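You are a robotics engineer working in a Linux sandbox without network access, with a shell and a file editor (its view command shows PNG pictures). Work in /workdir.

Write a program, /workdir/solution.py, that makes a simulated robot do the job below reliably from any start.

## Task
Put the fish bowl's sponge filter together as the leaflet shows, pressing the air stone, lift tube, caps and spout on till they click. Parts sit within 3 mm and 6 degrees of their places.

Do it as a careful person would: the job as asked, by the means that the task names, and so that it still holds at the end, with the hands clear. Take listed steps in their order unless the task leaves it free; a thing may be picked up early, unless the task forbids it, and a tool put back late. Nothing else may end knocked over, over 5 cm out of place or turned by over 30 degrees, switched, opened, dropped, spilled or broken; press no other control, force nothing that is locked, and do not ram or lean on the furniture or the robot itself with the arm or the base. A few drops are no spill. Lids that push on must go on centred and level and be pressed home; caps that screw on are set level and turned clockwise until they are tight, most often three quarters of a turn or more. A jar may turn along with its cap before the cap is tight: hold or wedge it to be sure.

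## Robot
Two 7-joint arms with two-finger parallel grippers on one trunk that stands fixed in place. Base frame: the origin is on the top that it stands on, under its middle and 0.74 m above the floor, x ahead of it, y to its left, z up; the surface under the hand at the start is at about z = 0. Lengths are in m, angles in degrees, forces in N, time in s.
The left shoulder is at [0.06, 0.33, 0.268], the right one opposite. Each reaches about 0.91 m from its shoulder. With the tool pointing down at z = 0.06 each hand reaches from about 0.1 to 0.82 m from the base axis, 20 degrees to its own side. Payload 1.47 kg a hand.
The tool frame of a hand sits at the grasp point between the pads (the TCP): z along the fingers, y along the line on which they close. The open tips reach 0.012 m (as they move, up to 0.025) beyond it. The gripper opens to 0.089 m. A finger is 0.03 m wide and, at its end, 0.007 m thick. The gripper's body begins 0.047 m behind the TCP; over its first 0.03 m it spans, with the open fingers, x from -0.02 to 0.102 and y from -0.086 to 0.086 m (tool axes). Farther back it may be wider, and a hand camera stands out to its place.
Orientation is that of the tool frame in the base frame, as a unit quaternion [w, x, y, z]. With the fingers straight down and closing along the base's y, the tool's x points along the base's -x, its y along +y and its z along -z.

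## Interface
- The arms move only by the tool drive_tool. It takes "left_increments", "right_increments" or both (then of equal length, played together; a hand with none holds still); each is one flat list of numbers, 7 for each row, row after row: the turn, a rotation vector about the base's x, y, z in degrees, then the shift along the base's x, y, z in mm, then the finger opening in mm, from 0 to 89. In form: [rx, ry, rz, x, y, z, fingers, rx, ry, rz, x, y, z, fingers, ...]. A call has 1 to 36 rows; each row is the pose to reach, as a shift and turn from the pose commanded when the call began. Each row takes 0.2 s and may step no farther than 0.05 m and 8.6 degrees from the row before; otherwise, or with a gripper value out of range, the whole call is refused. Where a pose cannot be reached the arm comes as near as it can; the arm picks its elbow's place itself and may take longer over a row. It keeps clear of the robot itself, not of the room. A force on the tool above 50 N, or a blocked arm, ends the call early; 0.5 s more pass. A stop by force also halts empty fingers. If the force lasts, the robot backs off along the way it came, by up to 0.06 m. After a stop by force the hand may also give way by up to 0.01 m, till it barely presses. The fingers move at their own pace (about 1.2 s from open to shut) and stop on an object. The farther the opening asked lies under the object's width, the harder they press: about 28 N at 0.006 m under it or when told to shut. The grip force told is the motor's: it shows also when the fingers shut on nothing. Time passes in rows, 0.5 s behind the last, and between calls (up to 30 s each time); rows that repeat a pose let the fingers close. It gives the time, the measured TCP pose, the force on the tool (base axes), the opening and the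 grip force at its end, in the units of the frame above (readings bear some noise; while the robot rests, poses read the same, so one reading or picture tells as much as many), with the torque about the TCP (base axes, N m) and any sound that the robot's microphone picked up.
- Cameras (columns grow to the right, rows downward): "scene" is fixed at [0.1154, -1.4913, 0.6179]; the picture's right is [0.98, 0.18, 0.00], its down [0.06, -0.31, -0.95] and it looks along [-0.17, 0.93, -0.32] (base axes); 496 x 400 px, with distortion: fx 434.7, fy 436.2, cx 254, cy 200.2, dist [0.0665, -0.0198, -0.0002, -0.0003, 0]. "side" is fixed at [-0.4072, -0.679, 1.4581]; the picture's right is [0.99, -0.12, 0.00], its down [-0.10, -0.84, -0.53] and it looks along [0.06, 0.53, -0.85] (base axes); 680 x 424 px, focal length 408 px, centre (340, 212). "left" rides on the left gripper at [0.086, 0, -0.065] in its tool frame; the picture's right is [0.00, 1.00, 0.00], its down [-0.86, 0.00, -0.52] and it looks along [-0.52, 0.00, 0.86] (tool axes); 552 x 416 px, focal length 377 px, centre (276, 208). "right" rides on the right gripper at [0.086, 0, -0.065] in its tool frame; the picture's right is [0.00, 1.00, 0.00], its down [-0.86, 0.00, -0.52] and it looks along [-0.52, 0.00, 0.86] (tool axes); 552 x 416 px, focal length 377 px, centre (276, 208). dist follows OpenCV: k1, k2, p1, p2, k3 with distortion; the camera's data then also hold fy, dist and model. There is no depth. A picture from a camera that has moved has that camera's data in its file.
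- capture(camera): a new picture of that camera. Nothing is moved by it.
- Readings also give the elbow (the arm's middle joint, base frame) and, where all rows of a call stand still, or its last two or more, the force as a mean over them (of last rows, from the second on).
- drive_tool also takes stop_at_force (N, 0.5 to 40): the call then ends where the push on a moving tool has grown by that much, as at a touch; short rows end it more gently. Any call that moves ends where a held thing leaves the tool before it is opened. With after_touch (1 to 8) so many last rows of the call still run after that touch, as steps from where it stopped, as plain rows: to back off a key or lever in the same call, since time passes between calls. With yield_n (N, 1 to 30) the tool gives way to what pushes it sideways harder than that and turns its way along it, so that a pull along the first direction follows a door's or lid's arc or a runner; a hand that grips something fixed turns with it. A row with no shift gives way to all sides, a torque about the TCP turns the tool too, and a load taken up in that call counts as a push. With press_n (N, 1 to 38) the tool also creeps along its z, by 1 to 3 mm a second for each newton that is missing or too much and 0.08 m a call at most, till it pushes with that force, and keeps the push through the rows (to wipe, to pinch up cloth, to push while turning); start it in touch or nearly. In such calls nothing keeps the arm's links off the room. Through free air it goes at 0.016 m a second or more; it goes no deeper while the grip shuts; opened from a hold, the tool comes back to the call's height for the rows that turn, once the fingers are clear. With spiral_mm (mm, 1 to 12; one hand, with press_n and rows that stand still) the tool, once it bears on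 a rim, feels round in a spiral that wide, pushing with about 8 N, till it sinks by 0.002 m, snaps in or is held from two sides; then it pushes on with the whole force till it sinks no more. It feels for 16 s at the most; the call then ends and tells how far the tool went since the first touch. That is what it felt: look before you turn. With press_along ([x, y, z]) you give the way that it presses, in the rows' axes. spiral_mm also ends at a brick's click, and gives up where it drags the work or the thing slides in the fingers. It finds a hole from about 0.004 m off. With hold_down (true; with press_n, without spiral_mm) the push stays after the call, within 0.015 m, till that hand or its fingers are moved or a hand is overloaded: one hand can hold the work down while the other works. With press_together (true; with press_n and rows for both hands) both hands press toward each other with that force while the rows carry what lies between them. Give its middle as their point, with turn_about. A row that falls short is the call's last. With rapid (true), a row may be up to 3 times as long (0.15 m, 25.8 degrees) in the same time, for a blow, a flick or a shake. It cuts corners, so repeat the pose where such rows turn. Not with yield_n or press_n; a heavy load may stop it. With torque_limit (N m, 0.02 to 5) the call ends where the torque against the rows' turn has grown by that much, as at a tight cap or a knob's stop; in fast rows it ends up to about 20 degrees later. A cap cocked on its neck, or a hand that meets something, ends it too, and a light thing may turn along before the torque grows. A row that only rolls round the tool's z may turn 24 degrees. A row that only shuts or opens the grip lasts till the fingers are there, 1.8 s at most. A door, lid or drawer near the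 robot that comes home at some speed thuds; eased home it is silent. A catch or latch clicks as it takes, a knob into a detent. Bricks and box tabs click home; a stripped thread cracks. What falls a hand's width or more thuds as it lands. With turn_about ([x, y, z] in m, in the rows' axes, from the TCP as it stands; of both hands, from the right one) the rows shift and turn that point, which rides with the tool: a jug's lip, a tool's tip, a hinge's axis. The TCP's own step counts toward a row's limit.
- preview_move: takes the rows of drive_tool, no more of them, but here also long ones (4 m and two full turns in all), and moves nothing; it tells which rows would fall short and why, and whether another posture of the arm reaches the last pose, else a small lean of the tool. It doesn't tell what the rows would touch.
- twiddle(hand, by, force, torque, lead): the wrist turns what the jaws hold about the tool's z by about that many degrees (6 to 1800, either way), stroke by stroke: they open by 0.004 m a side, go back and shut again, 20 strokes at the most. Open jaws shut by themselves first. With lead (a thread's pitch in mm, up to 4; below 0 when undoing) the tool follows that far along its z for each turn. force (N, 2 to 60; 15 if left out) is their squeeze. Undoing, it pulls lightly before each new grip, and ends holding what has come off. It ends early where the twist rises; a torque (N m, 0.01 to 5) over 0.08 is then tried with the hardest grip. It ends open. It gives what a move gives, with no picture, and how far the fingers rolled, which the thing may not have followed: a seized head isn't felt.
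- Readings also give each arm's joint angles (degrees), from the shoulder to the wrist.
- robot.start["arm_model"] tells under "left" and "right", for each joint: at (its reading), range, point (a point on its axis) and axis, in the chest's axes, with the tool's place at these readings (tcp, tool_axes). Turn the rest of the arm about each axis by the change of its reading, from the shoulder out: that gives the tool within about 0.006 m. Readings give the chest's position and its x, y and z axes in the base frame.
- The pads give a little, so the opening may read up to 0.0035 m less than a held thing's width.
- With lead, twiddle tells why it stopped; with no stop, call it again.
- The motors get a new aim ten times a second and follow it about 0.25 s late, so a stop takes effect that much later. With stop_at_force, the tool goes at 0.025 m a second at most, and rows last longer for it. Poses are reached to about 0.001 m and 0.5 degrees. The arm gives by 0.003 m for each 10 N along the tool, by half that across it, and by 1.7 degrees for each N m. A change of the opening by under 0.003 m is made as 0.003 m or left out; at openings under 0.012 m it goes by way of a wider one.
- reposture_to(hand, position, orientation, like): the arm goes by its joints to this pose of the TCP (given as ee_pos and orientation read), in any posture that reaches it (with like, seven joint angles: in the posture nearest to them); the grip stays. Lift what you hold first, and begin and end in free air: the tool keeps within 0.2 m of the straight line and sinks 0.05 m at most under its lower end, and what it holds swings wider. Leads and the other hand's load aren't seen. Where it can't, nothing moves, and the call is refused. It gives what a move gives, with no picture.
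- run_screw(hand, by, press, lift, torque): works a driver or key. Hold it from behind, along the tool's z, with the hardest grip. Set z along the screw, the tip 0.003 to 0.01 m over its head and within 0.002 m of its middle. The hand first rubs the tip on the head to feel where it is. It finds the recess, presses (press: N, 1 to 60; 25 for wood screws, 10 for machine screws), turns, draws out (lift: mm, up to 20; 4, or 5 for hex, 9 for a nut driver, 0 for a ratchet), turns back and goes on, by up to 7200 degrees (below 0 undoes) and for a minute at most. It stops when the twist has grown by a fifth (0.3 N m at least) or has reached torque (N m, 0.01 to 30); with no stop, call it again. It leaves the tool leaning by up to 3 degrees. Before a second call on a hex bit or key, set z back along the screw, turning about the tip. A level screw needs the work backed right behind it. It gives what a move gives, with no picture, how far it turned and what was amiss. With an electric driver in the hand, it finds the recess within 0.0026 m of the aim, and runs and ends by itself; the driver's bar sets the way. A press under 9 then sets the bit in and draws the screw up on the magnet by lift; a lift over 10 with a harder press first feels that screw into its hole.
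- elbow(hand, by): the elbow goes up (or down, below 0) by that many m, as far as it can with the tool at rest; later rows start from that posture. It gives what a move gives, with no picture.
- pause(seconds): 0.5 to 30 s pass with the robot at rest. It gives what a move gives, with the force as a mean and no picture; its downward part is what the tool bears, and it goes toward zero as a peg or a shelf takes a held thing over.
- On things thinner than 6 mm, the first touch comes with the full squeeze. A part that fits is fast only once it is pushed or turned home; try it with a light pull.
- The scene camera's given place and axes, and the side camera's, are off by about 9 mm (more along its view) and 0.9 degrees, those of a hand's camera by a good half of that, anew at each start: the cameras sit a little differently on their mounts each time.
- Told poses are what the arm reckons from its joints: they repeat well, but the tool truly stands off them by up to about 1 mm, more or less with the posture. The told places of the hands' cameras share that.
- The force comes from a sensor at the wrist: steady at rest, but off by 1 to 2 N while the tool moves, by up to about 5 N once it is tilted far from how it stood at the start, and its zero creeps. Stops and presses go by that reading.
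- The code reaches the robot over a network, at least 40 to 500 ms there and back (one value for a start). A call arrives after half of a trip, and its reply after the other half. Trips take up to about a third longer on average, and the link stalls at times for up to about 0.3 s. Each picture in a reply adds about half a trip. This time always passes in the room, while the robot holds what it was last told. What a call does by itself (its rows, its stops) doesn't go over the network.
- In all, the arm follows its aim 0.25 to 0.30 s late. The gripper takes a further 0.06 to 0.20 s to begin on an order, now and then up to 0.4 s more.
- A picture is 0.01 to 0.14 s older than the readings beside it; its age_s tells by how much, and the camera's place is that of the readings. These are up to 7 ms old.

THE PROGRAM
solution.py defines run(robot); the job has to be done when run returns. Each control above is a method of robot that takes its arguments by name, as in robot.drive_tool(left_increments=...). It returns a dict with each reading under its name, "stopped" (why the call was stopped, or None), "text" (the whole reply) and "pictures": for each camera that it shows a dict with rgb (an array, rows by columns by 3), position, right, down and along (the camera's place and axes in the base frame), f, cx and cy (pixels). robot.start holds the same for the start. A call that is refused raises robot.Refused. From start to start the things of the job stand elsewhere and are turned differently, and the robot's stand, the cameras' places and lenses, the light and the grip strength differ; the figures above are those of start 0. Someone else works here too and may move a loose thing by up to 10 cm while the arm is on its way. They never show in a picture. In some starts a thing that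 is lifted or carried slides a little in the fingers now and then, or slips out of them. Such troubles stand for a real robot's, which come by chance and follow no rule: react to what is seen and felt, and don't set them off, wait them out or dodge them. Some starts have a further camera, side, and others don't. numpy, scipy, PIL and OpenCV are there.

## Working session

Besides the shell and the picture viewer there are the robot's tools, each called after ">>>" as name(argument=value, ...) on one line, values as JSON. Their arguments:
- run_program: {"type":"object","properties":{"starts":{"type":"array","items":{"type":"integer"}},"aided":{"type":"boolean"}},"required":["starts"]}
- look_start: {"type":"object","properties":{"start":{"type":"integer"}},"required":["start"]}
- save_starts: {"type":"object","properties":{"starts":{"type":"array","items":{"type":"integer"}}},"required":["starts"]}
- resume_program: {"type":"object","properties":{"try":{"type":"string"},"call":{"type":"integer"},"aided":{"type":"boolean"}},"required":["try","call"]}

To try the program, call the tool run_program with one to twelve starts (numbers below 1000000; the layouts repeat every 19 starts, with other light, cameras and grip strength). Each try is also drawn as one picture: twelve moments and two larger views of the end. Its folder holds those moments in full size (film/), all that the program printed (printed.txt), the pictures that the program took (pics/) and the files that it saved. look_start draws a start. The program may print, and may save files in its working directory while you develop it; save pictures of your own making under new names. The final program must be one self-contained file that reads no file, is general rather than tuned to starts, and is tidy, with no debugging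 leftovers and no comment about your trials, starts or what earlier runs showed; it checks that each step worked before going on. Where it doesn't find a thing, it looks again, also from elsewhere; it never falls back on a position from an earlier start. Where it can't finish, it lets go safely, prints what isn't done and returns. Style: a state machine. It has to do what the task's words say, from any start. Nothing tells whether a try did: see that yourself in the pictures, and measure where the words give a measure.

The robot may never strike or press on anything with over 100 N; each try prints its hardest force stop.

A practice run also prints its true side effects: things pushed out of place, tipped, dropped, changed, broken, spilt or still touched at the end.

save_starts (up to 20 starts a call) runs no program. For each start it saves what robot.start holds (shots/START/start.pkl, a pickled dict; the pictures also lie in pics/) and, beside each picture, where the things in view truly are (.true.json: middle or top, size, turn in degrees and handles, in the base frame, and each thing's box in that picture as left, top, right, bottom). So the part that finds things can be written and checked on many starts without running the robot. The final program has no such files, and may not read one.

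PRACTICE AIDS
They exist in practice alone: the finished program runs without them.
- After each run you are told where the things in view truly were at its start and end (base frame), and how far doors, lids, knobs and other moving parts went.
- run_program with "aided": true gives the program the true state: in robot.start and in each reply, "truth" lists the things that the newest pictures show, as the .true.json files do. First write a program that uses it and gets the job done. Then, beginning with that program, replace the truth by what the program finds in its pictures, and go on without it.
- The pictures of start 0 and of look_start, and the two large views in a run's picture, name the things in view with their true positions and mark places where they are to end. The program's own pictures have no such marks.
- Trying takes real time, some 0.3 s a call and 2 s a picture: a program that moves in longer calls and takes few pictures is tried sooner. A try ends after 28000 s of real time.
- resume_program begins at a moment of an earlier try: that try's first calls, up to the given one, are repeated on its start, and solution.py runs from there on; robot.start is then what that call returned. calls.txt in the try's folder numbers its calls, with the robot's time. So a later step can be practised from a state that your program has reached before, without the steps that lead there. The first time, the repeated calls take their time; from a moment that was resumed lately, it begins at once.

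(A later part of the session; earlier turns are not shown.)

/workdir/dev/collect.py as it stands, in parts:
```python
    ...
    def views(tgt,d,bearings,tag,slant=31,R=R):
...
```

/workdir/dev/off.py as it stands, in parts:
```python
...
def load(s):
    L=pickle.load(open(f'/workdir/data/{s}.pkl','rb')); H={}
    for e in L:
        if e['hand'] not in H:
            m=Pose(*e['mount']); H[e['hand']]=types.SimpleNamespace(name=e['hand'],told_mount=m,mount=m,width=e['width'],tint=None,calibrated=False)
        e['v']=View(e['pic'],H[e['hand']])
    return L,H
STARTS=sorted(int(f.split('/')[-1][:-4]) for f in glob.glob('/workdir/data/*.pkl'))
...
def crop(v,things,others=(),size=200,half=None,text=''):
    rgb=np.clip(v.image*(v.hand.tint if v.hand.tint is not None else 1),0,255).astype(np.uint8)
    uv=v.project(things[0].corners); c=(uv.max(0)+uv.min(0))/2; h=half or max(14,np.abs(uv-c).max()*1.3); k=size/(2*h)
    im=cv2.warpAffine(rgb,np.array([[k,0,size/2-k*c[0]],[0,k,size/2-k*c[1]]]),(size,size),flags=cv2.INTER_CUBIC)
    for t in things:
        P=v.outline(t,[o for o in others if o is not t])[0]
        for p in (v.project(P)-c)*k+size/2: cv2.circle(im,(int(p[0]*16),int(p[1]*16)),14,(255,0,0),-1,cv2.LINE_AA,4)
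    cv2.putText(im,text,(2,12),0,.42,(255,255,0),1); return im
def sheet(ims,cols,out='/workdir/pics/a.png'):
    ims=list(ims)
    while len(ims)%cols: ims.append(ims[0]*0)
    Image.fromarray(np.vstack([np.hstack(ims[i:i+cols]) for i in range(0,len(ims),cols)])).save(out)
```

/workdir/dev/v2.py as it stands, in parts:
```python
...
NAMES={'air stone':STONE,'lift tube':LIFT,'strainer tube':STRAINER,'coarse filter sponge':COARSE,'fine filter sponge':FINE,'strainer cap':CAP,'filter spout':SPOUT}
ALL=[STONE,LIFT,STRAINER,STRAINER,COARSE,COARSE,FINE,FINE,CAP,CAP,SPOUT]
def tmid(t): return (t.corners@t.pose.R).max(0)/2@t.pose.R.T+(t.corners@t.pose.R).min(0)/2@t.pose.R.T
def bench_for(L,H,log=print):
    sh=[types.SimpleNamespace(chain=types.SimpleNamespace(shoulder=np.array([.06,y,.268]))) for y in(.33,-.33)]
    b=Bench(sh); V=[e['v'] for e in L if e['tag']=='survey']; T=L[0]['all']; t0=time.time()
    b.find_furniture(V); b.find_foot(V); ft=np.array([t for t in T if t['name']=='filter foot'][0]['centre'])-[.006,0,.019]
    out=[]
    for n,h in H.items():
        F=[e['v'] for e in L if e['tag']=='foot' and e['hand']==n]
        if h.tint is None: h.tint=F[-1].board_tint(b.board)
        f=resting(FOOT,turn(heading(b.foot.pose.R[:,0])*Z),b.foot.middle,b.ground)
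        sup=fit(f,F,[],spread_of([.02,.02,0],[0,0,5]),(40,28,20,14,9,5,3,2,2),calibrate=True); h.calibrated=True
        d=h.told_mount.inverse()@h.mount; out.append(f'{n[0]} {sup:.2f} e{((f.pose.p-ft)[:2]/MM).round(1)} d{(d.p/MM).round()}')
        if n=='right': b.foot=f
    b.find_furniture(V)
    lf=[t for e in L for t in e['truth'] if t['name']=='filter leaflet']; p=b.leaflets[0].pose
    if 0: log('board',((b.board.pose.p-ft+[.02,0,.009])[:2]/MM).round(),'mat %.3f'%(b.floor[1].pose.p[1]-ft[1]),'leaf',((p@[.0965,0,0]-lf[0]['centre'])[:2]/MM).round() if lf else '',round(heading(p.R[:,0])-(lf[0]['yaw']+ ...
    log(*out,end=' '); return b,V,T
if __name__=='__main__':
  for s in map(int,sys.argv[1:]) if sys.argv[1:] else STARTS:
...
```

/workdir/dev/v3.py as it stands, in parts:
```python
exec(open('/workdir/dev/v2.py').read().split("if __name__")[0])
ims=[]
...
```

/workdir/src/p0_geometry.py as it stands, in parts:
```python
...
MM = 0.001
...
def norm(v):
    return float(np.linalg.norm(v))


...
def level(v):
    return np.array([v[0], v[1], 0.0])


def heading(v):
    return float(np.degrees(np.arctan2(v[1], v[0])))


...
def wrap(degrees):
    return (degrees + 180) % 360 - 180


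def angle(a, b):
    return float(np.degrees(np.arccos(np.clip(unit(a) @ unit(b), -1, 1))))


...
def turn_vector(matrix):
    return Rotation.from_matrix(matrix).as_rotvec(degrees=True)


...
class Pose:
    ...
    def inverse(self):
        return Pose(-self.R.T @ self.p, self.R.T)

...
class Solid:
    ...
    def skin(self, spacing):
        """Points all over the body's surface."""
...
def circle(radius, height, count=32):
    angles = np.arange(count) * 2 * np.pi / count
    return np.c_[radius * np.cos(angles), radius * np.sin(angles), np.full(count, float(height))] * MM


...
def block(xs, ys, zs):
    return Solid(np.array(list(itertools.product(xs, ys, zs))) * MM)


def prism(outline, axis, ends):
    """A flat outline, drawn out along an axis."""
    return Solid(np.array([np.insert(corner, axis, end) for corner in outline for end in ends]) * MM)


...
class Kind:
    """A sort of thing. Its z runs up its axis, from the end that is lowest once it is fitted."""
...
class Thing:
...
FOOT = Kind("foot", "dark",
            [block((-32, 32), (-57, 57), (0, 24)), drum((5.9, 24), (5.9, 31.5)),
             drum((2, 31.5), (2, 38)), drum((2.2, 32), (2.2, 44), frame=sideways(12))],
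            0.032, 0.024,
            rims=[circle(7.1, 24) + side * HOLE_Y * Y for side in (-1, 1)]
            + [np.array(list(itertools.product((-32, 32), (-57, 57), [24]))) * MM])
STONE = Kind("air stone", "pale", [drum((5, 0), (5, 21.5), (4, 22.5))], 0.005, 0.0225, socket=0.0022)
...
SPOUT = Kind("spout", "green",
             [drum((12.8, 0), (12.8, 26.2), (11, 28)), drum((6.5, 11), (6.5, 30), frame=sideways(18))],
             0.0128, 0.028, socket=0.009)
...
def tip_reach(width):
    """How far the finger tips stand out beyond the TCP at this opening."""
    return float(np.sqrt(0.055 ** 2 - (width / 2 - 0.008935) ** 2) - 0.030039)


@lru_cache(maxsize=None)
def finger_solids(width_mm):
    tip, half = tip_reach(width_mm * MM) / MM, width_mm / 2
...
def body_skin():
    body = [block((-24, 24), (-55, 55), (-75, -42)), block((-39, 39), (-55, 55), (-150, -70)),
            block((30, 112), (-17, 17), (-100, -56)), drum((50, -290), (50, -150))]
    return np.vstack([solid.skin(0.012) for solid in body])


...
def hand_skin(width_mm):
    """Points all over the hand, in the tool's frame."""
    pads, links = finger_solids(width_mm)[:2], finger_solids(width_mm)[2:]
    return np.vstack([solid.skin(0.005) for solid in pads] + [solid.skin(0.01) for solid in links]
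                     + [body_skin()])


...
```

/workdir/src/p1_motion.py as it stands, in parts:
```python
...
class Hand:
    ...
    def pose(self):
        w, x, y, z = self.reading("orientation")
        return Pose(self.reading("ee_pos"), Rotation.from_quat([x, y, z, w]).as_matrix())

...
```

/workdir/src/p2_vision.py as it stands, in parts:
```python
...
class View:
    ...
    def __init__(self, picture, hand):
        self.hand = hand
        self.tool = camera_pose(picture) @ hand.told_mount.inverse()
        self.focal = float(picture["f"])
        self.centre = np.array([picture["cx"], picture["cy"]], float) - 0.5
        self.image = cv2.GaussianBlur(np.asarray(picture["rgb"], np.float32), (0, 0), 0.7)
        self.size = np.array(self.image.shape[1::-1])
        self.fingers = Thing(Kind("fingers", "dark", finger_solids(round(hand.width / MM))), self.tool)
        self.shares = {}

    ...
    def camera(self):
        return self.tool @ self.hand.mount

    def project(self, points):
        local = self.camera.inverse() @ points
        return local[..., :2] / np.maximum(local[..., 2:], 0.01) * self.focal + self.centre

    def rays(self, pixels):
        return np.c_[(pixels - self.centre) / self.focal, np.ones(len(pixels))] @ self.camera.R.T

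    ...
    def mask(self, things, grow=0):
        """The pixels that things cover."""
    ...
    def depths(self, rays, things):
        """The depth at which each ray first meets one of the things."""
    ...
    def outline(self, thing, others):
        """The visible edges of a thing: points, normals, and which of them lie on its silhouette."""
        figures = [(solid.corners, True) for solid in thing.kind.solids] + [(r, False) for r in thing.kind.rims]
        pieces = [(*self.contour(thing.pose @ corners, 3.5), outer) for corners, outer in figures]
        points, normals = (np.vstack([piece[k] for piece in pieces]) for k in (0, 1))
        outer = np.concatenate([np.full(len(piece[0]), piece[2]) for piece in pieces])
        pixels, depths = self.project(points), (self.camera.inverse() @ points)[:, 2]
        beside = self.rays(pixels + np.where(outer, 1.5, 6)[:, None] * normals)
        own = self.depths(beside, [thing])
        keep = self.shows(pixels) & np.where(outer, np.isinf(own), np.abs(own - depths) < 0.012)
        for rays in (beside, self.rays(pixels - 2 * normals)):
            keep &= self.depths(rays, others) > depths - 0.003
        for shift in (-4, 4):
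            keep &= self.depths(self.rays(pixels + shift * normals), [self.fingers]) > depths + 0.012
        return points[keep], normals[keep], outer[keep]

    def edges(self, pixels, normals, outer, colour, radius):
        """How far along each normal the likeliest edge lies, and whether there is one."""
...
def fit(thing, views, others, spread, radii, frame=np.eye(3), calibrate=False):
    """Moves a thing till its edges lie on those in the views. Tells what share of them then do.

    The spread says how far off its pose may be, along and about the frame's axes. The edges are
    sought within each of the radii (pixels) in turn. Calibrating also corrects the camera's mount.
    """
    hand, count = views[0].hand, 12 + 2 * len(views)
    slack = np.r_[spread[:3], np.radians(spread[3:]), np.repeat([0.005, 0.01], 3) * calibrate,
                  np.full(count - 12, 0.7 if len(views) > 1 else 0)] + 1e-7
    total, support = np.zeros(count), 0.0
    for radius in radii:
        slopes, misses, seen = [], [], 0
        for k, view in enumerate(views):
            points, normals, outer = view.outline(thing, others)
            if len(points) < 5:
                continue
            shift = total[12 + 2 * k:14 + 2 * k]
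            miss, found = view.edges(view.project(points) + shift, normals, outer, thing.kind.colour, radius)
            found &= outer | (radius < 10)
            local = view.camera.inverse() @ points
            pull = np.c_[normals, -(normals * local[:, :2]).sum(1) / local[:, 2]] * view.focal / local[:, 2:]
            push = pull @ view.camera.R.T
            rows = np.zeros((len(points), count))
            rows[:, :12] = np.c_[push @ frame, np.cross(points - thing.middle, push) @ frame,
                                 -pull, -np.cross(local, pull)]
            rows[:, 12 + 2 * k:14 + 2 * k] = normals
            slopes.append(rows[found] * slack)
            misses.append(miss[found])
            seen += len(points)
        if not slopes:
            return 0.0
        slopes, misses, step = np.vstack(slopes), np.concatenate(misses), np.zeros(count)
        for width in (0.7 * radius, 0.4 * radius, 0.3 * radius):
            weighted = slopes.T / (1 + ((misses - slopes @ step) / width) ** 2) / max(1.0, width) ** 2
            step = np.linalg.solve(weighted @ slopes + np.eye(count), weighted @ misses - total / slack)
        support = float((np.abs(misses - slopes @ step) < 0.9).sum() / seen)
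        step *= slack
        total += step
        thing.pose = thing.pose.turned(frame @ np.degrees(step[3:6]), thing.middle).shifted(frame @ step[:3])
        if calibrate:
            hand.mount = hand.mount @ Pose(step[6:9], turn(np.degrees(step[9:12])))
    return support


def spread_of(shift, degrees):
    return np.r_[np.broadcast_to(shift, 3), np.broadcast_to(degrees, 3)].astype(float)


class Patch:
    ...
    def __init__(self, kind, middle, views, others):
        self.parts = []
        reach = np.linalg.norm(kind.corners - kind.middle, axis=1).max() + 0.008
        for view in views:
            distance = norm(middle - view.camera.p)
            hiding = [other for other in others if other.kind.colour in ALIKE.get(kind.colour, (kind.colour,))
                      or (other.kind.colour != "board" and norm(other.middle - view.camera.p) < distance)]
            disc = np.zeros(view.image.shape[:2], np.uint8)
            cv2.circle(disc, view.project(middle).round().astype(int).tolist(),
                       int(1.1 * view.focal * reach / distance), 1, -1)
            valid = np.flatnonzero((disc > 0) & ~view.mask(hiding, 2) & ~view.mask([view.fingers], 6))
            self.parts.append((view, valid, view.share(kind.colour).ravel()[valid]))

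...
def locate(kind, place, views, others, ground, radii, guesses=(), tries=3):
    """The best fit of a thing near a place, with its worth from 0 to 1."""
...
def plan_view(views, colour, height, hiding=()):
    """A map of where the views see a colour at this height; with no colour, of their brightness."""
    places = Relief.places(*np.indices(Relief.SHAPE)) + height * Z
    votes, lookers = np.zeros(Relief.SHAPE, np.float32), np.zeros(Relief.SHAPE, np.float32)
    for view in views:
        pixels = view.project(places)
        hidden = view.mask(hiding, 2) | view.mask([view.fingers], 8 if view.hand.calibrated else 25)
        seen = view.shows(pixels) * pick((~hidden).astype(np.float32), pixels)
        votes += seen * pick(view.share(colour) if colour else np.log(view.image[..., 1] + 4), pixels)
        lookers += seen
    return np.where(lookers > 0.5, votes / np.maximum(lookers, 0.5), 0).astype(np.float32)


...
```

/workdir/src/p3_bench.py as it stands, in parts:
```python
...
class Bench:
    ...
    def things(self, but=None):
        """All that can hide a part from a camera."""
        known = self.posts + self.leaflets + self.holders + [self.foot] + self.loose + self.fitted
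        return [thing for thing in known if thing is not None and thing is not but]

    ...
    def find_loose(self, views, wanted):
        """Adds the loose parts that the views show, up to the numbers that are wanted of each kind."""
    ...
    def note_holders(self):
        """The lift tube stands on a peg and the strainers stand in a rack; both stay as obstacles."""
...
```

View /workdir/pics/a.png

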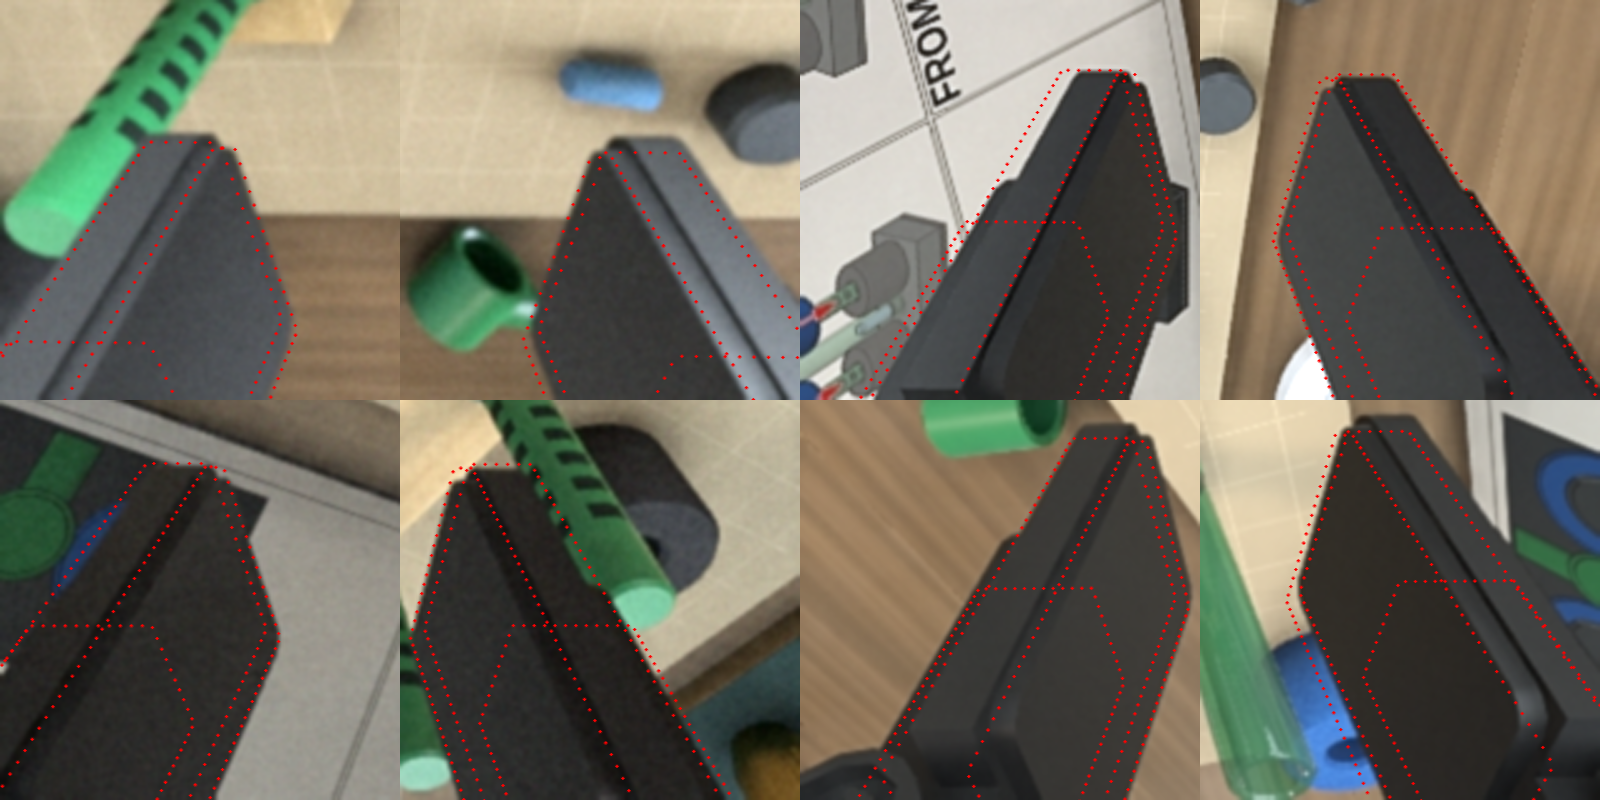

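```bash
cd /workdir && python3 - <<'E'
import re
p='src/p0_geometry.py'; s=open(p).read()
a=s.index('@lru_cache(maxsize=None)\ndef finger_solids'); b=s.index('@lru_cache(maxsize=None)\ndef body_skin')
s=s[:a]+'''FINGER = [(14.0, 0, 2, -42, -1.0), (15.0, 2, 7, -42, 0.0), (10.0, 2, 12, -44, -20.0)]


@lru_cache(maxsize=None)
def finger_solids(width_mm):
    """Each finger's pad, plate and backing."""
    tip, half = tip_reach(width_mm * MM) / MM, width_mm / 2
    return [block((-x, x), (side * (half + inner), side * (half + outer)), (tip + back, tip + front))
            for x, inner, outer, back, front in FINGER for side in (-1, 1)]


@lru_cache(maxsize=None)
def link_solids(width_mm):
    tip, half = tip_reach(width_mm * MM) / MM, width_mm / 2
    outline = [(0, -42), (16, -42), (46, -70), (46, -88), (0, -88)]
    return [prism([(side * (half + y), tip + z) for y, z in outline], 0, (-15, 15)) for side in (-1, 1)]


'''+s[b:]
s=s.replace('''    pads, links = finger_solids(width_mm)[:2], finger_solids(width_mm)[2:]
    return np.vstack([solid.skin(0.005) for solid in pads] + [solid.skin(0.01) for solid in links]
                     + [body_skin()])''','''    return np.vstack([solid.skin(0.006) for solid in finger_solids(width_mm)]
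                     + [solid.skin(0.01) for solid in link_solids(width_mm)] + [body_skin()])''')
open(p,'w').write(s)
p='src/p2_vision.py'; s=open(p).read()
s=s.replace('''        self.fingers = Thing(Kind("fingers", "dark", finger_solids(round(hand.width / MM))), self.tool)
''','''        self.fingers = Thing(Kind("fingers", "dark", finger_solids(round(hand.width / MM, 1))), self.tool)
        self.links = Thing(Kind("links", "dark", link_solids(round(hand.width / MM))), self.tool)
''')
s=s.replace('''        for shift in (-4, 4):
            keep &= self.depths(self.rays(pixels + shift * normals), [self.fingers]) > depths + 0.012
''','''        hand = [self.links] if thing is self.fingers else [self.links, self.fingers]
        for shift in (-3, 3):
            keep &= self.depths(self.rays(pixels + shift * normals), hand) > depths + 0.012
''')
s=s.replace('view.mask([view.fingers], 6)','view.mask([view.fingers, view.links], 5)').replace('view.mask([view.fingers], 8 if','view.mask([view.fingers, view.links], 8 if')
old=s[s.index('        for k, view in enumerate(views):\n            points, normals, outer = view.outline(thing'):s.index('        if not slopes:')]
new='''        figures = [(k, view, thing) for k, view in enumerate(views)]
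        if calibrate and radius < 15:
            figures += [(k, view, view.fingers) for k, view in enumerate(views)]
        for k, view, figure in figures:
            points, normals, outer = view.outline(figure, others)
            if len(points) < 5:
                continue
            shift = total[12 + 2 * k:14 + 2 * k] * (figure is thing)
            miss, found = view.edges(view.project(points) + shift, normals, outer, figure.kind.colour, radius)
            found &= outer | (radius < 10)
            local = view.camera.inverse() @ points
            pull = np.c_[normals, -(normals * local[:, :2]).sum(1) / local[:, 2]] * view.focal / local[:, 2:]
            push = pull @ view.camera.R.T
            rows = np.zeros((len(points), count))
            rows[:, 6:12] = -np.c_[pull, np.cross(local, pull)]
            if figure is thing:
                rows[:, :6] = np.c_[push @ frame, np.cross(points - thing.middle, push) @ frame]
                rows[:, 12 + 2 * k:14 + 2 * k] = normals
            slopes.append(rows[found] * slack)
            misses.append(miss[found])
            seen += len(points)
'''
s=s.replace(old,new)
open(p,'w').write(s)
E
cat > dev/v4.py <<'E'
exec(open('/workdir/dev/v2.py').read().split("if __name__")[0])
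from scipy.optimize import least_squares
def setf(th):
    a2,y1,dz,a1,d1,a3,y3,d3=th
    FINGER[:]=[(a1,0,2,-42,-d1),(a2,2,y1,-42,dz),(a3,2,y3,-44,-d3)]; finger_solids.cache_clear()
def sd(v,P):
    D=[]
    for s in finger_solids(round(v.hand.width/MM,1)):
        px=v.project(v.tool@s.corners); E=ConvexHull(px).equations; D.append((P@E[:,:2].T+E[:,2]).max(1))
    return np.min(D,0)
sets=[]
for s in STARTS:
    L,H=load(s); b,V,T=bench_for(L,H,lambda *a,**k:0); ft=np.array([t for t in T if t['name']=='filter foot'][0]['centre'])-[.006,0,.019]
    for n in H: sets.append((Thing(FOOT,b.foot.pose),[e['v'] for e in L if e['tag']=='foot' and e['hand']==n],ft))
th=np.array([15,7,0,14,1,10,12,20.])
for it in range(5):
    obs=[];views=[];sup=[];E=[];D=[]
    for f,F,ft in sets:
        for v in F: v.fingers=Thing(Kind('f','dark',finger_solids(round(v.hand.width/MM,1))),v.tool)
        sup.append(fit(f,F,[],spread_of([.02,.02,0],[0,0,5]),(9,5,3,2,2),calibrate=True)); E.append(f.pose.p-ft); d=F[0].hand.told_mount.inverse()@F[0].hand.mount; D.append(np.r_[d.p/MM,turn_vector(d.R)])
        for v in F[:2]:
            pts,nr,o=v.outline(v.fingers,[]); px=v.project(pts); m,fo=v.edges(px,nr,o,'dark',4); obs.append((px+m[:,None]*nr)[fo]); views.append(v)
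    def res(x):
        setf(x); return np.concatenate([sd(v,P) for v,P in zip(views,obs)])
    r=least_squares(res,th,loss='soft_l1',f_scale=.7,diff_step=1e-3,max_nfev=6)
    th=r.x; setf(th); print(th.round(2),np.median(np.abs(r.fun)).round(2),'sup',np.mean(sup).round(2),np.min(sup).round(2),'E',(np.mean(E,0)/MM).round(2),(np.std(E,0)/MM).round(2),'D',np.mean(D,0).round(1),np.std(D,0).round(1),flush=True)
ims=[]
for v in views[::17]:
    rgb=np.clip(v.image*v.hand.tint*1.3,0,255).astype(np.uint8); k=2.5
    for x0 in (0,392):
        im=cv2.resize(rgb[256:,x0:x0+160],None,fx=k,fy=k,interpolation=cv2.INTER_CUBIC)
        P=v.outline(v.fingers,[])[0]
        for p in (v.project(P)-[x0,256]+.5)*k-.5: cv2.circle(im,(int(p[0]*16),int(p[1]*16)),16,(255,0,0),-1,cv2.LINE_AA,4)
        ims.append(im)
sheet(ims,4)
E
time python3 dev/v4.py
```

```text
[15.    7.16 -0.88 15.    1.13  9.19 12.5  19.25] 0.49 sup 0.73 0.59 E [ 0.11  0.37 -0.  ] [0.97 1.32 0.  ] D [ 0.7 -1.2  0.6 -0.2 -0.1  0.1] [4.8 3.6 5.4 0.6 0.6 1.4]
[14.82  7.37 -1.59 15.16  1.21  8.43 13.01 18.6 ] 0.35 sup 0.79 0.59 E [ 0.12  0.35 -0.  ] [0.96 1.33 0.  ] D [ 0.7 -1.2  0.6 -0.2 -0.1  0.2] [4.8 3.8 5.5 0.6 0.6 1.5]
[14.7   7.49 -1.63 15.1   1.27  8.09 13.25 17.97] 0.34 sup 0.8 0.57 E [ 0.14  0.34 -0.  ] [0.94 1.33 0.  ] D [ 0.8 -1.2  0.6 -0.2 -0.1  0.2] [4.9 3.9 5.5 0.7 0.7 1.7]
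[14.44  7.7  -1.44 15.08  1.35  7.96 13.33 17.56] 0.35 sup 0.81 0.57 E [ 0.15  0.35 -0.  ] [0.94 1.33 0.  ] D [ 0.8 -1.2  0.5 -0.2 -0.1  0.2] [5.1 4.  5.6 0.7 0.7 1.7]
[14.15  7.92 -1.21 15.08  1.43  7.86 13.41 17.18] 0.36 sup 0.81 0.57 E [ 0.16  0.35 -0.  ] [0.94 1.33 0.  ] D [ 0.7 -1.2  0.5 -0.2 -0.1  0.2] [5.2 4.1 5.6 0.7 0.7 1.8]
real	1m1.820s
user	1m3.836s
sys	0m1.665s
```

View /workdir/pics/a.png

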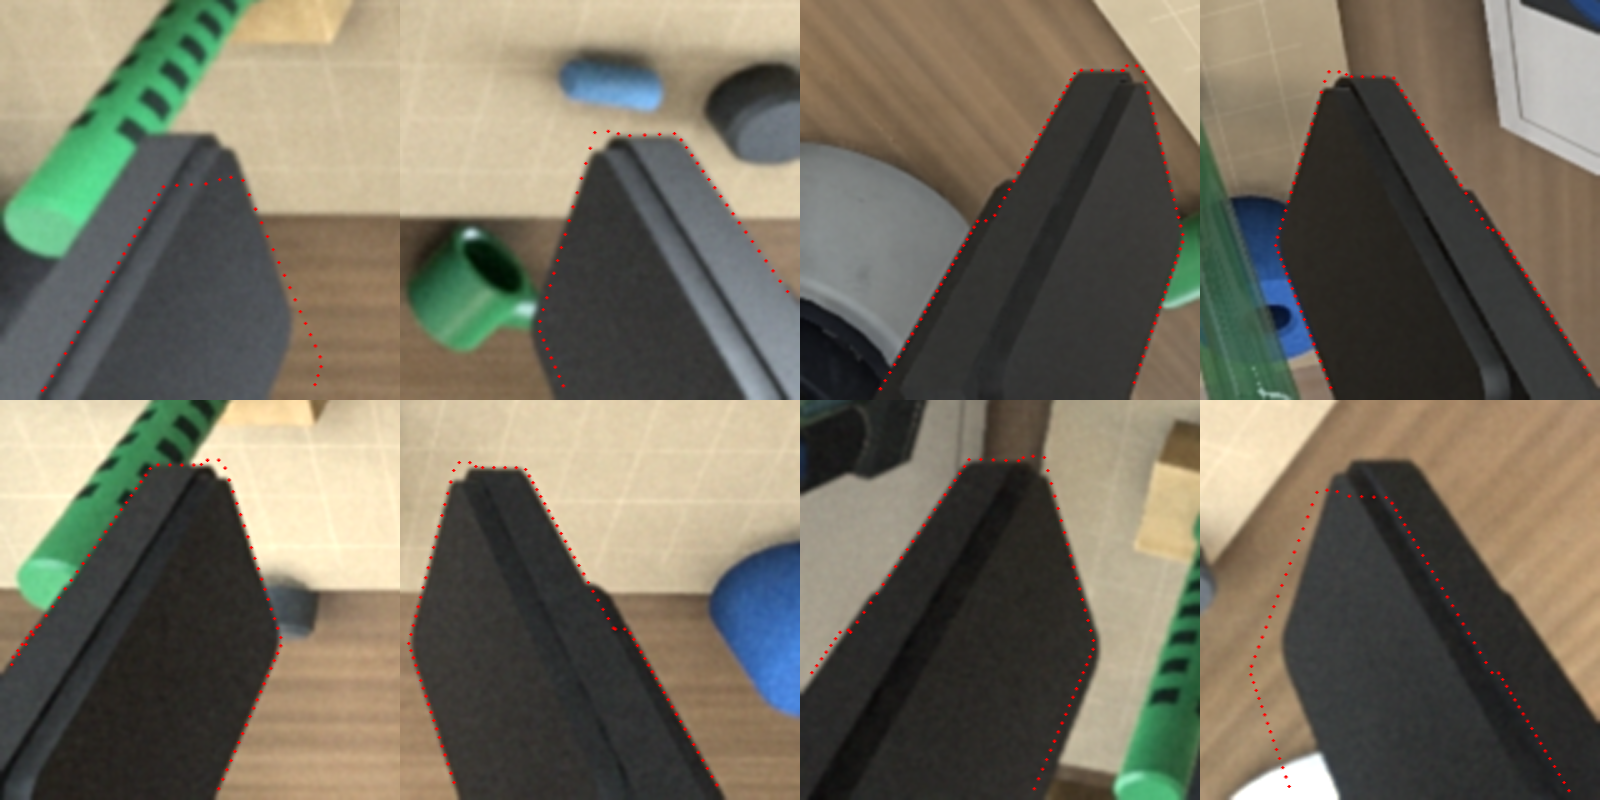

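```bash
cd /workdir && python3 - <<'E'
p='src/p0_geometry.py'; s=open(p).read()
a=s.index('FINGER = ['); b=s.index('@lru_cache(maxsize=None)\ndef link_solids')
s=s[:a]+'''FINGER = [15.0, 1.0, 2.5, 15.0, 7.0, 0.0, 10.0, 12.0, 20.0]


@lru_cache(maxsize=None)
def finger_solids(width_mm):
    """Each finger's pad, plate and backing."""
    tip, half = tip_reach(width_mm * MM) / MM, width_mm / 2
    a1, d1, c1, a2, y2, d2, a3, y3, d3 = FINGER
    layers = [([(a1, -42), (a1, -d1 - c1), (a1 - c1, -d1)], 0, 2), ([(a2, -42), (a2, -d2)], 2, y2), ([(a3, -44), (a3, -d3)], 2, y3)]
    return [prism([(front * x, tip + z) for x, z in outline for front in (-1, 1)], 1,
                  (side * (half + inner), side * (half + outer)))
            for outline, inner, outer in layers for side in (-1, 1)]


'''+s[b:]
open(p,'w').write(s)
p='src/p2_vision.py'; s=open(p).read()
s=s.replace('if calibrate and radius < 15:','if calibrate:')
open(p,'w').write(s)
p='dev/v4.py'; s=open(p).read()
s=s.replace('''    a2,y1,dz,a1,d1,a3,y3,d3=th
    FINGER[:]=[(a1,0,2,-42,-d1),(a2,2,y1,-42,dz),(a3,2,y3,-44,-d3)];''','    FINGER[:]=th;').replace('th=np.array([15,7,0,14,1,10,12,20.])','th=np.array(FINGER)+.01').replace('diff_step=1e-3,','')
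s=s.replace("        sup.append(fit(f,F,[],spread_of([.02,.02,0],[0,0,5]),(9,5,3,2,2),","        F[0].hand.mount=F[0].hand.told_mount; sup.append(fit(f,F,[],spread_of([.02,.02,0],[0,0,5]),(40,28,20,14,9,5,3,2,2),")
s=s.replace("ims=[]","print(np.round(sup,2)); ims=[]").replace("views[::17]","[views[2*k] for k in np.argsort(sup)[:4]]")
open(p,'w').write(s)
E
time python3 dev/v4.py
```

```text
[15.17  1.08  2.66 14.43  7.6   0.39  7.7  13.56 17.8 ] 0.27 sup 0.82 0.62 E [ 0.01  0.27 -0.  ] [1.07 1.31 0.  ] D [ 0.5  1.2  1.4  0.3 -0.  -0. ] [4.2 3.1 5.8 0.5 0.5 0.3]
[15.14  1.13  2.56 13.98  8.    0.8   7.04 14.05 16.69] 0.2 sup 0.85 0.65 E [ 0.03  0.27 -0.  ] [1.08 1.29 0.  ] D [ 0.5  1.3  1.3  0.4 -0.  -0.1] [4.3 3.2 5.8 0.5 0.5 0.3]
[15.1   1.19  2.54 13.97  8.04  0.83  6.51 14.47 15.37] 0.19 sup 0.88 0.66 E [ 0.04  0.27 -0.  ] [1.08 1.28 0.  ] D [ 0.6  1.3  1.2  0.4 -0.  -0. ] [4.4 3.2 5.9 0.5 0.5 0.3]
[15.07  1.26  2.5  13.94  8.08  0.83  6.27 14.67 14.32] 0.19 sup 0.88 0.66 E [ 0.04  0.27 -0.  ] [1.08 1.27 0.  ] D [ 0.6  1.3  1.1  0.4 -0.  -0. ] [4.4 3.3 5.9 0.5 0.5 0.3]
[15.04  1.32  2.45 13.85  8.16  0.77  6.22 14.73 13.46] 0.18 sup 0.89 0.69 E [ 0.04  0.27 -0.  ] [1.08 1.27 0.  ] D [ 0.5  1.2  1.1  0.4 -0.  -0.1] [4.5 3.3 5.9 0.5 0.5 0.4]
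[0.83 0.82 0.85 0.88 0.93 0.92 0.9  0.91 0.96 0.92 0.93 0.9  0.92 0.94
 0.86 0.87 0.92 0.93 0.92 0.9  0.89 0.92 0.95 0.95 0.69 0.84 0.91 0.84
 0.82 0.92 0.84 0.9  0.88 0.92]
real	1m24.984s
user	1m27.053s
sys	0m1.462s
```

View /workdir/pics/a.png

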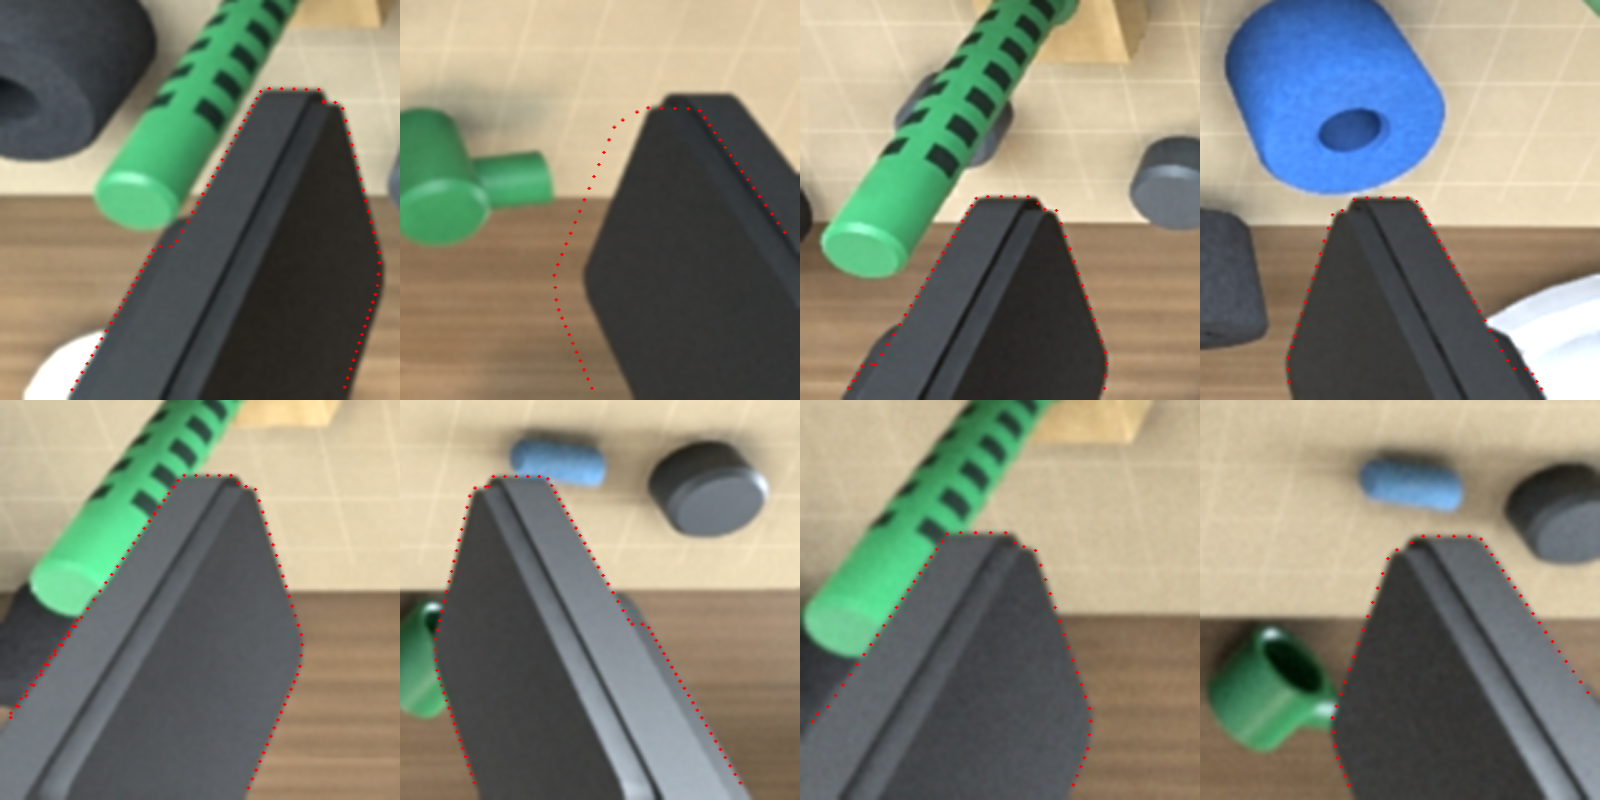

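```bash
cd /workdir && python3 - <<'E'
p='src/p0_geometry.py'; s=open(p).read()
a=s.index('FINGER = ['); b=s.index('@lru_cache(maxsize=None)\ndef link_solids')
s=s[:a]+'''@lru_cache(maxsize=None)
def finger_solids(width_mm):
    """Each finger's pad, plate and backing."""
    tip, half = tip_reach(width_mm * MM) / MM, width_mm / 2
    layers = [([(15, -42), (15, -3.7), (12.5, -1.2)], 0, 2), ([(14, -42), (14, -0.8)], 2, 8),
              ([(7, -44), (7, -12.5)], 2, 14.6)]
    return [prism([(front * x, tip + z) for x, z in outline for front in (-1, 1)], 1,
                  (side * (half + inner), side * (half + outer)))
            for outline, inner, outer in layers for side in (-1, 1)]


'''+s[b:]
open(p,'w').write(s)
p='src/p2_vision.py'; s=open(p).read()
s=s.replace('np.repeat([0.005, 0.01], 3) * calibrate','np.repeat([0.012, 0.01], 3) * calibrate')
open(p,'w').write(s)
p='dev/v2.py'; s=open(p).read()
s=s.replace("(40,28,20,14,9,5,3,2,2)","(45,45,32,22,14,14,9,5,3,2,2)")
open(p,'w').write(s)
E
cat > dev/v5.py <<'E'
exec(open('/workdir/dev/v2.py').read().split("if __name__")[0])
import collections
ims=[]; E=collections.defaultdict(list)
for s in map(int,sys.argv[1:]) if sys.argv[1:] else STARTS:
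    L,H=load(s); print(s,end=' '); b,V,T=bench_for(L,H); b.find_loose(V,ALL); b.note_holders(); print()
    tags=collections.defaultdict(list)
    for e in L:
        if e['tag'] not in('survey','foot'): tags[e['tag'],e['hand']].append(e)
    for (tag,hn),es in tags.items():
        name=tag.rsplit(' ',1)[0]; kind=NAMES[name]; vs=[e['v'] for e in es][:2]
        c=vs[0].camera@[0,0,.19]; ts=[t for t in es[0]['truth'] if t['name']==name]
        if not ts: continue
        t=min(ts,key=lambda t:norm(level(t['centre']-c)))
        g=min([x for x in b.loose if x.kind is kind],key=lambda x:norm(x.middle-t['centre']))
        t0=time.time(); th,w=locate(kind,g.middle,vs,b.things(g),b.ground,NEAR_RADII,[g]); dt=time.time()-t0
        e=(tmid(th)-t['centre'])/MM; tl=angle(th.pose.axis,Z); tl2=min(tl,180-tl); tt=min(t['tilt'],180-t['tilt'])
        E[name].append([*e,tl2-tt,w,dt])
        ex=''
        if kind is SPOUT: ex='noz %.0f/%.0f'%(heading(th.pose.R[:,0]),wrap(t['yaw']-90))
        if kind is STONE: ex='ax %.0f/%.0f'%(heading(th.pose.axis),t['yaw'])
        if norm(e)>3 or abs(tl2-tt)>4 or w<.7 or kind in(SPOUT,STONE): print('   ',name,hn[0],len(vs),e.round(1),'tilt %.0f/%d w%.2f'%(tl,t['tilt'],w),ex)
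        if norm(e)>3 or abs(tl2-tt)>4 or w<.7: ims+=[crop(v,[th],b.things(g),160,text=f'{s} {w:.2f}') for v in (vs*2)[:2]]
for k,v in E.items(): print(k,len(v),np.mean(v,0).round(1),np.std(v,0).round(1))
if ims: sheet(ims[:60],10)
E
time python3 dev/v5.py
```

```text
0 r 0.80 e[-1.3 -0.8] d[-0.  1. 13.] l 0.81 e[-1.3 -0.5] d[ 6.  3. -2.] 
    strainer cap r 2 [-1.1 -0.2 -0.7] tilt 6/0 w0.73 
    air stone r 2 [-0.8 -0.2  1.7] tilt 90/90 w0.85 ax 80/6
    filter spout r 2 [-1.3 -0.1  1.6] tilt 89/90 w0.84 noz -115/155
    strainer cap r 2 [-0.5 -0.   0.4] tilt 40/0 w0.69 
1 r 0.79 e[-1.9  0.7] d[ 1. -0.  6.] l 0.80 e[-2.1 -0.1] d[ 7.  6. -4.] 
    lift tube r 2 [-1.9  1.6  0.7] tilt 0/0 w0.70 
    air stone r 2 [-1.4  1.6  1.7] tilt 88/90 w0.87 ax 63/62
    filter spout r 2 [-1.8  0.9  1.4] tilt 1/0 w0.92 noz -32/-32
2 r 0.93 e[ 0.9 -2.1] d[ 2. -6. -9.] l 0.87 e[ 0.8 -0.5] d[ 3. -1.  4.] 
    air stone r 2 [ 0.4 -1.1  0.6] tilt 89/90 w0.85 ax 134/56
    filter spout r 2 [ 0.9 -1.7  0.1] tilt 1/0 w0.88 noz -22/-22
    strainer tube r 2 [ 0.8 -2.  -2.6] tilt 0/0 w0.82 
    strainer tube r 2 [ 1.  -2.1 -2.2] tilt 0/0 w0.86 
    strainer cap l 1 [ 1.  -0.5 -0.5] tilt 6/0 w0.90 
3 r 0.87 e[1.1 1.4] d[-7. -2.  9.] l 0.83 e[0.3 1.8] d[-7.  0.  5.] 
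    air stone r 2 [ 0.7  1.9 -1.1] tilt 90/90 w0.87 ax 101/9
    filter spout r 2 [ 0.9  1.6 -0.6] tilt 0/0 w0.90 noz 160/159
    strainer cap r 2 [ 1.5  1.6 -1.5] tilt 5/0 w0.86 
    strainer tube r 2 [ 0.9  1.5 -3. ] tilt 0/0 w0.83 
    strainer tube r 2 [ 0.7  1.3 -2.7] tilt 0/0 w0.82 
4 r 0.95 e[1.2 0.7] d[-4. -0. -9.] l 0.89 e[0.5 1.3] d[-5. -2.  2.] 
    air stone r 2 [0.8 0.9 0.7] tilt 91/90 w0.87 ax 5/-11
    filter spout r 2 [1.3 0.5 1.3] tilt 90/90 w0.89 noz -78/-169
    filter spout l 2 [0.5 0.9 0.5] tilt 90/90 w0.87 noz -79/-169
5 r 0.90 e[ 0.6 -1.9] d[3. 1. 3.] l 0.89 e[ 0.7 -0.3] d[4. 1. 3.] 
    air stone r 2 [-0.2 -1.4  0.2] tilt 90/90 w0.86 ax -169/-139
    filter spout r 2 [ 0.6 -1.2 -0.2] tilt 1/0 w0.92 noz 37/37
    strainer tube r 2 [ 0.2 -1.7 -2.6] tilt 0/0 w0.85 
6 r 0.90 e[ 1.1 -0.6] d[7. 5. 2.] l 0.92 e[1.2 0.7] d[  7.  -2. -12.] 
    air stone r 2 [ 0.7 -0.9 -0.1] tilt 91/90 w0.83 ax 91/91
    filter spout r 2 [ 1.1 -0.2 -0.3] tilt 0/0 w0.90 noz 104/105
7 r 0.78 e[-1.7  0.1] d[0. 4. 3.] l 0.85 e[-1.9  0.9] d[ 4. -0.  1.] 
    filter spout r 2 [-1.2  0.8  1.2] tilt 91/90 w0.94 noz 88/178
    air stone l 2 [-1.8 -0.4  0.6] tilt 92/91 w0.85 ax -155/-65
    strainer cap l 2 [-0.   0.2  2.2] tilt 36/0 w0.76 
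8 r 0.88 e[1.3 0.3] d[ 7. -4.  0.] l 0.91 e[0.9 1.2] d[ 6.  1. -2.] 
    filter spout r 2 [1.5 0.5 0.6] tilt 90/90 w0.92 noz -135/-45
    air stone r 2 [ 1.4 -0.   0.6] tilt 88/90 w0.88 ax 130/-50
9 r 0.87 e[1.6 0.9] d[-0.  0. -0.] l 0.85 e[1.  2.1] d[-0. -2.  3.] 
    filter spout r 2 [0.8 1.1 0.1] tilt 0/0 w0.86 noz -107/-107
    air stone r 2 [ 1.6 -0.3  0.1] tilt 88/90 w0.82 ax -36/126
10 r 0.82 e[0.4 0.5] d[-2.  1.  1.] l 0.90 e[0.  1.5] d[-2.  1. -8.] 
    filter spout r 2 [ 0.1  0.8 -0. ] tilt 1/0 w0.91 noz -103/-103
    air stone l 2 [0.2 1.2 1.8] tilt 87/90 w0.82 ax -13/2
12 r 0.91 e[0.4 0.6] d[-1.  6. -1.] l 0.92 e[0.2 2.3] d[-7. -3. -7.] 
    filter spout r 2 [0.4 0.7 0.7] tilt 1/0 w0.86 noz -130/-130
    air stone r 2 [-0.   1.2 -0.2] tilt 90/90 w0.85 ax 117/21
13 r 0.87 e[0.6 1.6] d[-12.   2.   7.] l 0.80 e[0.  2.1] d[-3.  5.  6.] 
    air stone r 2 [ 2.2  0.5 -0.6] tilt 89/90 w0.82 ax -93/178
    filter spout r 2 [ 0.7  1.5 -0.2] tilt 1/0 w0.90 noz -80/-80
    coarse filter sponge l 2 [-1.1  0.6 -2.8] tilt 1/0 w0.92 
    coarse filter sponge l 2 [-1.5  1.3 -2.5] tilt 1/0 w0.92 
14 r 0.88 e[-1.   0.2] d[-6.  8. -7.] l 0.81 e[-0.7  0.7] d[ 1.  3. 12.] 
    air stone r 2 [-0.4  0.6  1. ] tilt 89/90 w0.83 ax -155/-152
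    filter spout r 2 [-0.1  1.5  1.3] tilt 90/90 w0.92 noz 78/168
    strainer cap r 2 [-1.3  0.8 -0.3] tilt 9/0 w0.75 
15 r 0.78 e[-1.4 -1.9] d[ 3. -6.  5.] l 0.84 e[-0.5 -0.9] d[ 3.  2. -4.] 
    filter spout r 1 [-1.3 -1.3  1.8] tilt 24/24 w0.93 noz -175/-176
    air stone r 2 [-0.8 -1.5  1.8] tilt 93/90 w0.82 ax -99/-9
    filter spout l 1 [-0.4 -2.9  1.9] tilt 23/24 w0.95 noz -174/-176
16 r 0.80 e[-1.  -1.5] d[2. 6. 8.] l 0.85 e[-0.3 -1.2] d[2. 1. 6.] 
    filter spout r 2 [-0.7 -1.6  0.9] tilt 0/0 w0.92 noz -25/-24
    strainer cap r 2 [-0.3 -1.1 -1. ] tilt 3/0 w0.60 
    air stone r 2 [-0.3 -1.8  0.4] tilt 90/90 w0.85 ax -33/-7
    coarse filter sponge r 1 [-2.2 -1.6 -2. ] tilt 0/0 w0.96 
    coarse filter sponge l 1 [-0.9 -1.9 -2.2] tilt 0/0 w0.94 
17 r 0.83 e[-0.3 -1. ] d[5. 0. 3.] l 0.82 e[ 1.2 -0.6] d[ 0. -1.  3.] 
    air stone r 2 [-1.  -1.7  0.8] tilt 88/90 w0.82 ax -138/-119
    filter spout r 2 [ 0.2 -0.8  0.2] tilt 0/0 w0.89 noz -63/-62
fine filter sponge 35 [-0.2 -0.1 -1.1  0.3  0.9  0.1] [1.1 1.2 0.6 0.7 0.  0. ]
strainer cap 35 [ 0.1  0.2 -0.5  3.9  0.8  0.1] [1.1 1.2 0.8 8.6 0.1 0. ]
air stone 17 [ 0.1 -0.1  0.6 -1.2  0.8  0.1] [1.  1.2 0.8 0.9 0.  0. ]
filter spout 19 [0.1 0.  0.7 0.1 0.9 0.1] [1.  1.3 0.8 0.6 0.  0. ]
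lift tube 17 [-0.   0.2 -0.6  0.3  0.8  0.1] [0.9 1.2 0.8 0.2 0.  0. ]
strainer tube 32 [-0.1  0.1 -1.6  0.4  0.8  0.1] [1.1 1.1 0.9 0.2 0.  0. ]
coarse filter sponge 35 [-0.5 -0.2 -1.7  0.7  0.9  0.1] [1.1 1.2 0.5 0.5 0.  0. ]
real	1m44.465s
user	1m45.490s
sys	0m1.894s
```

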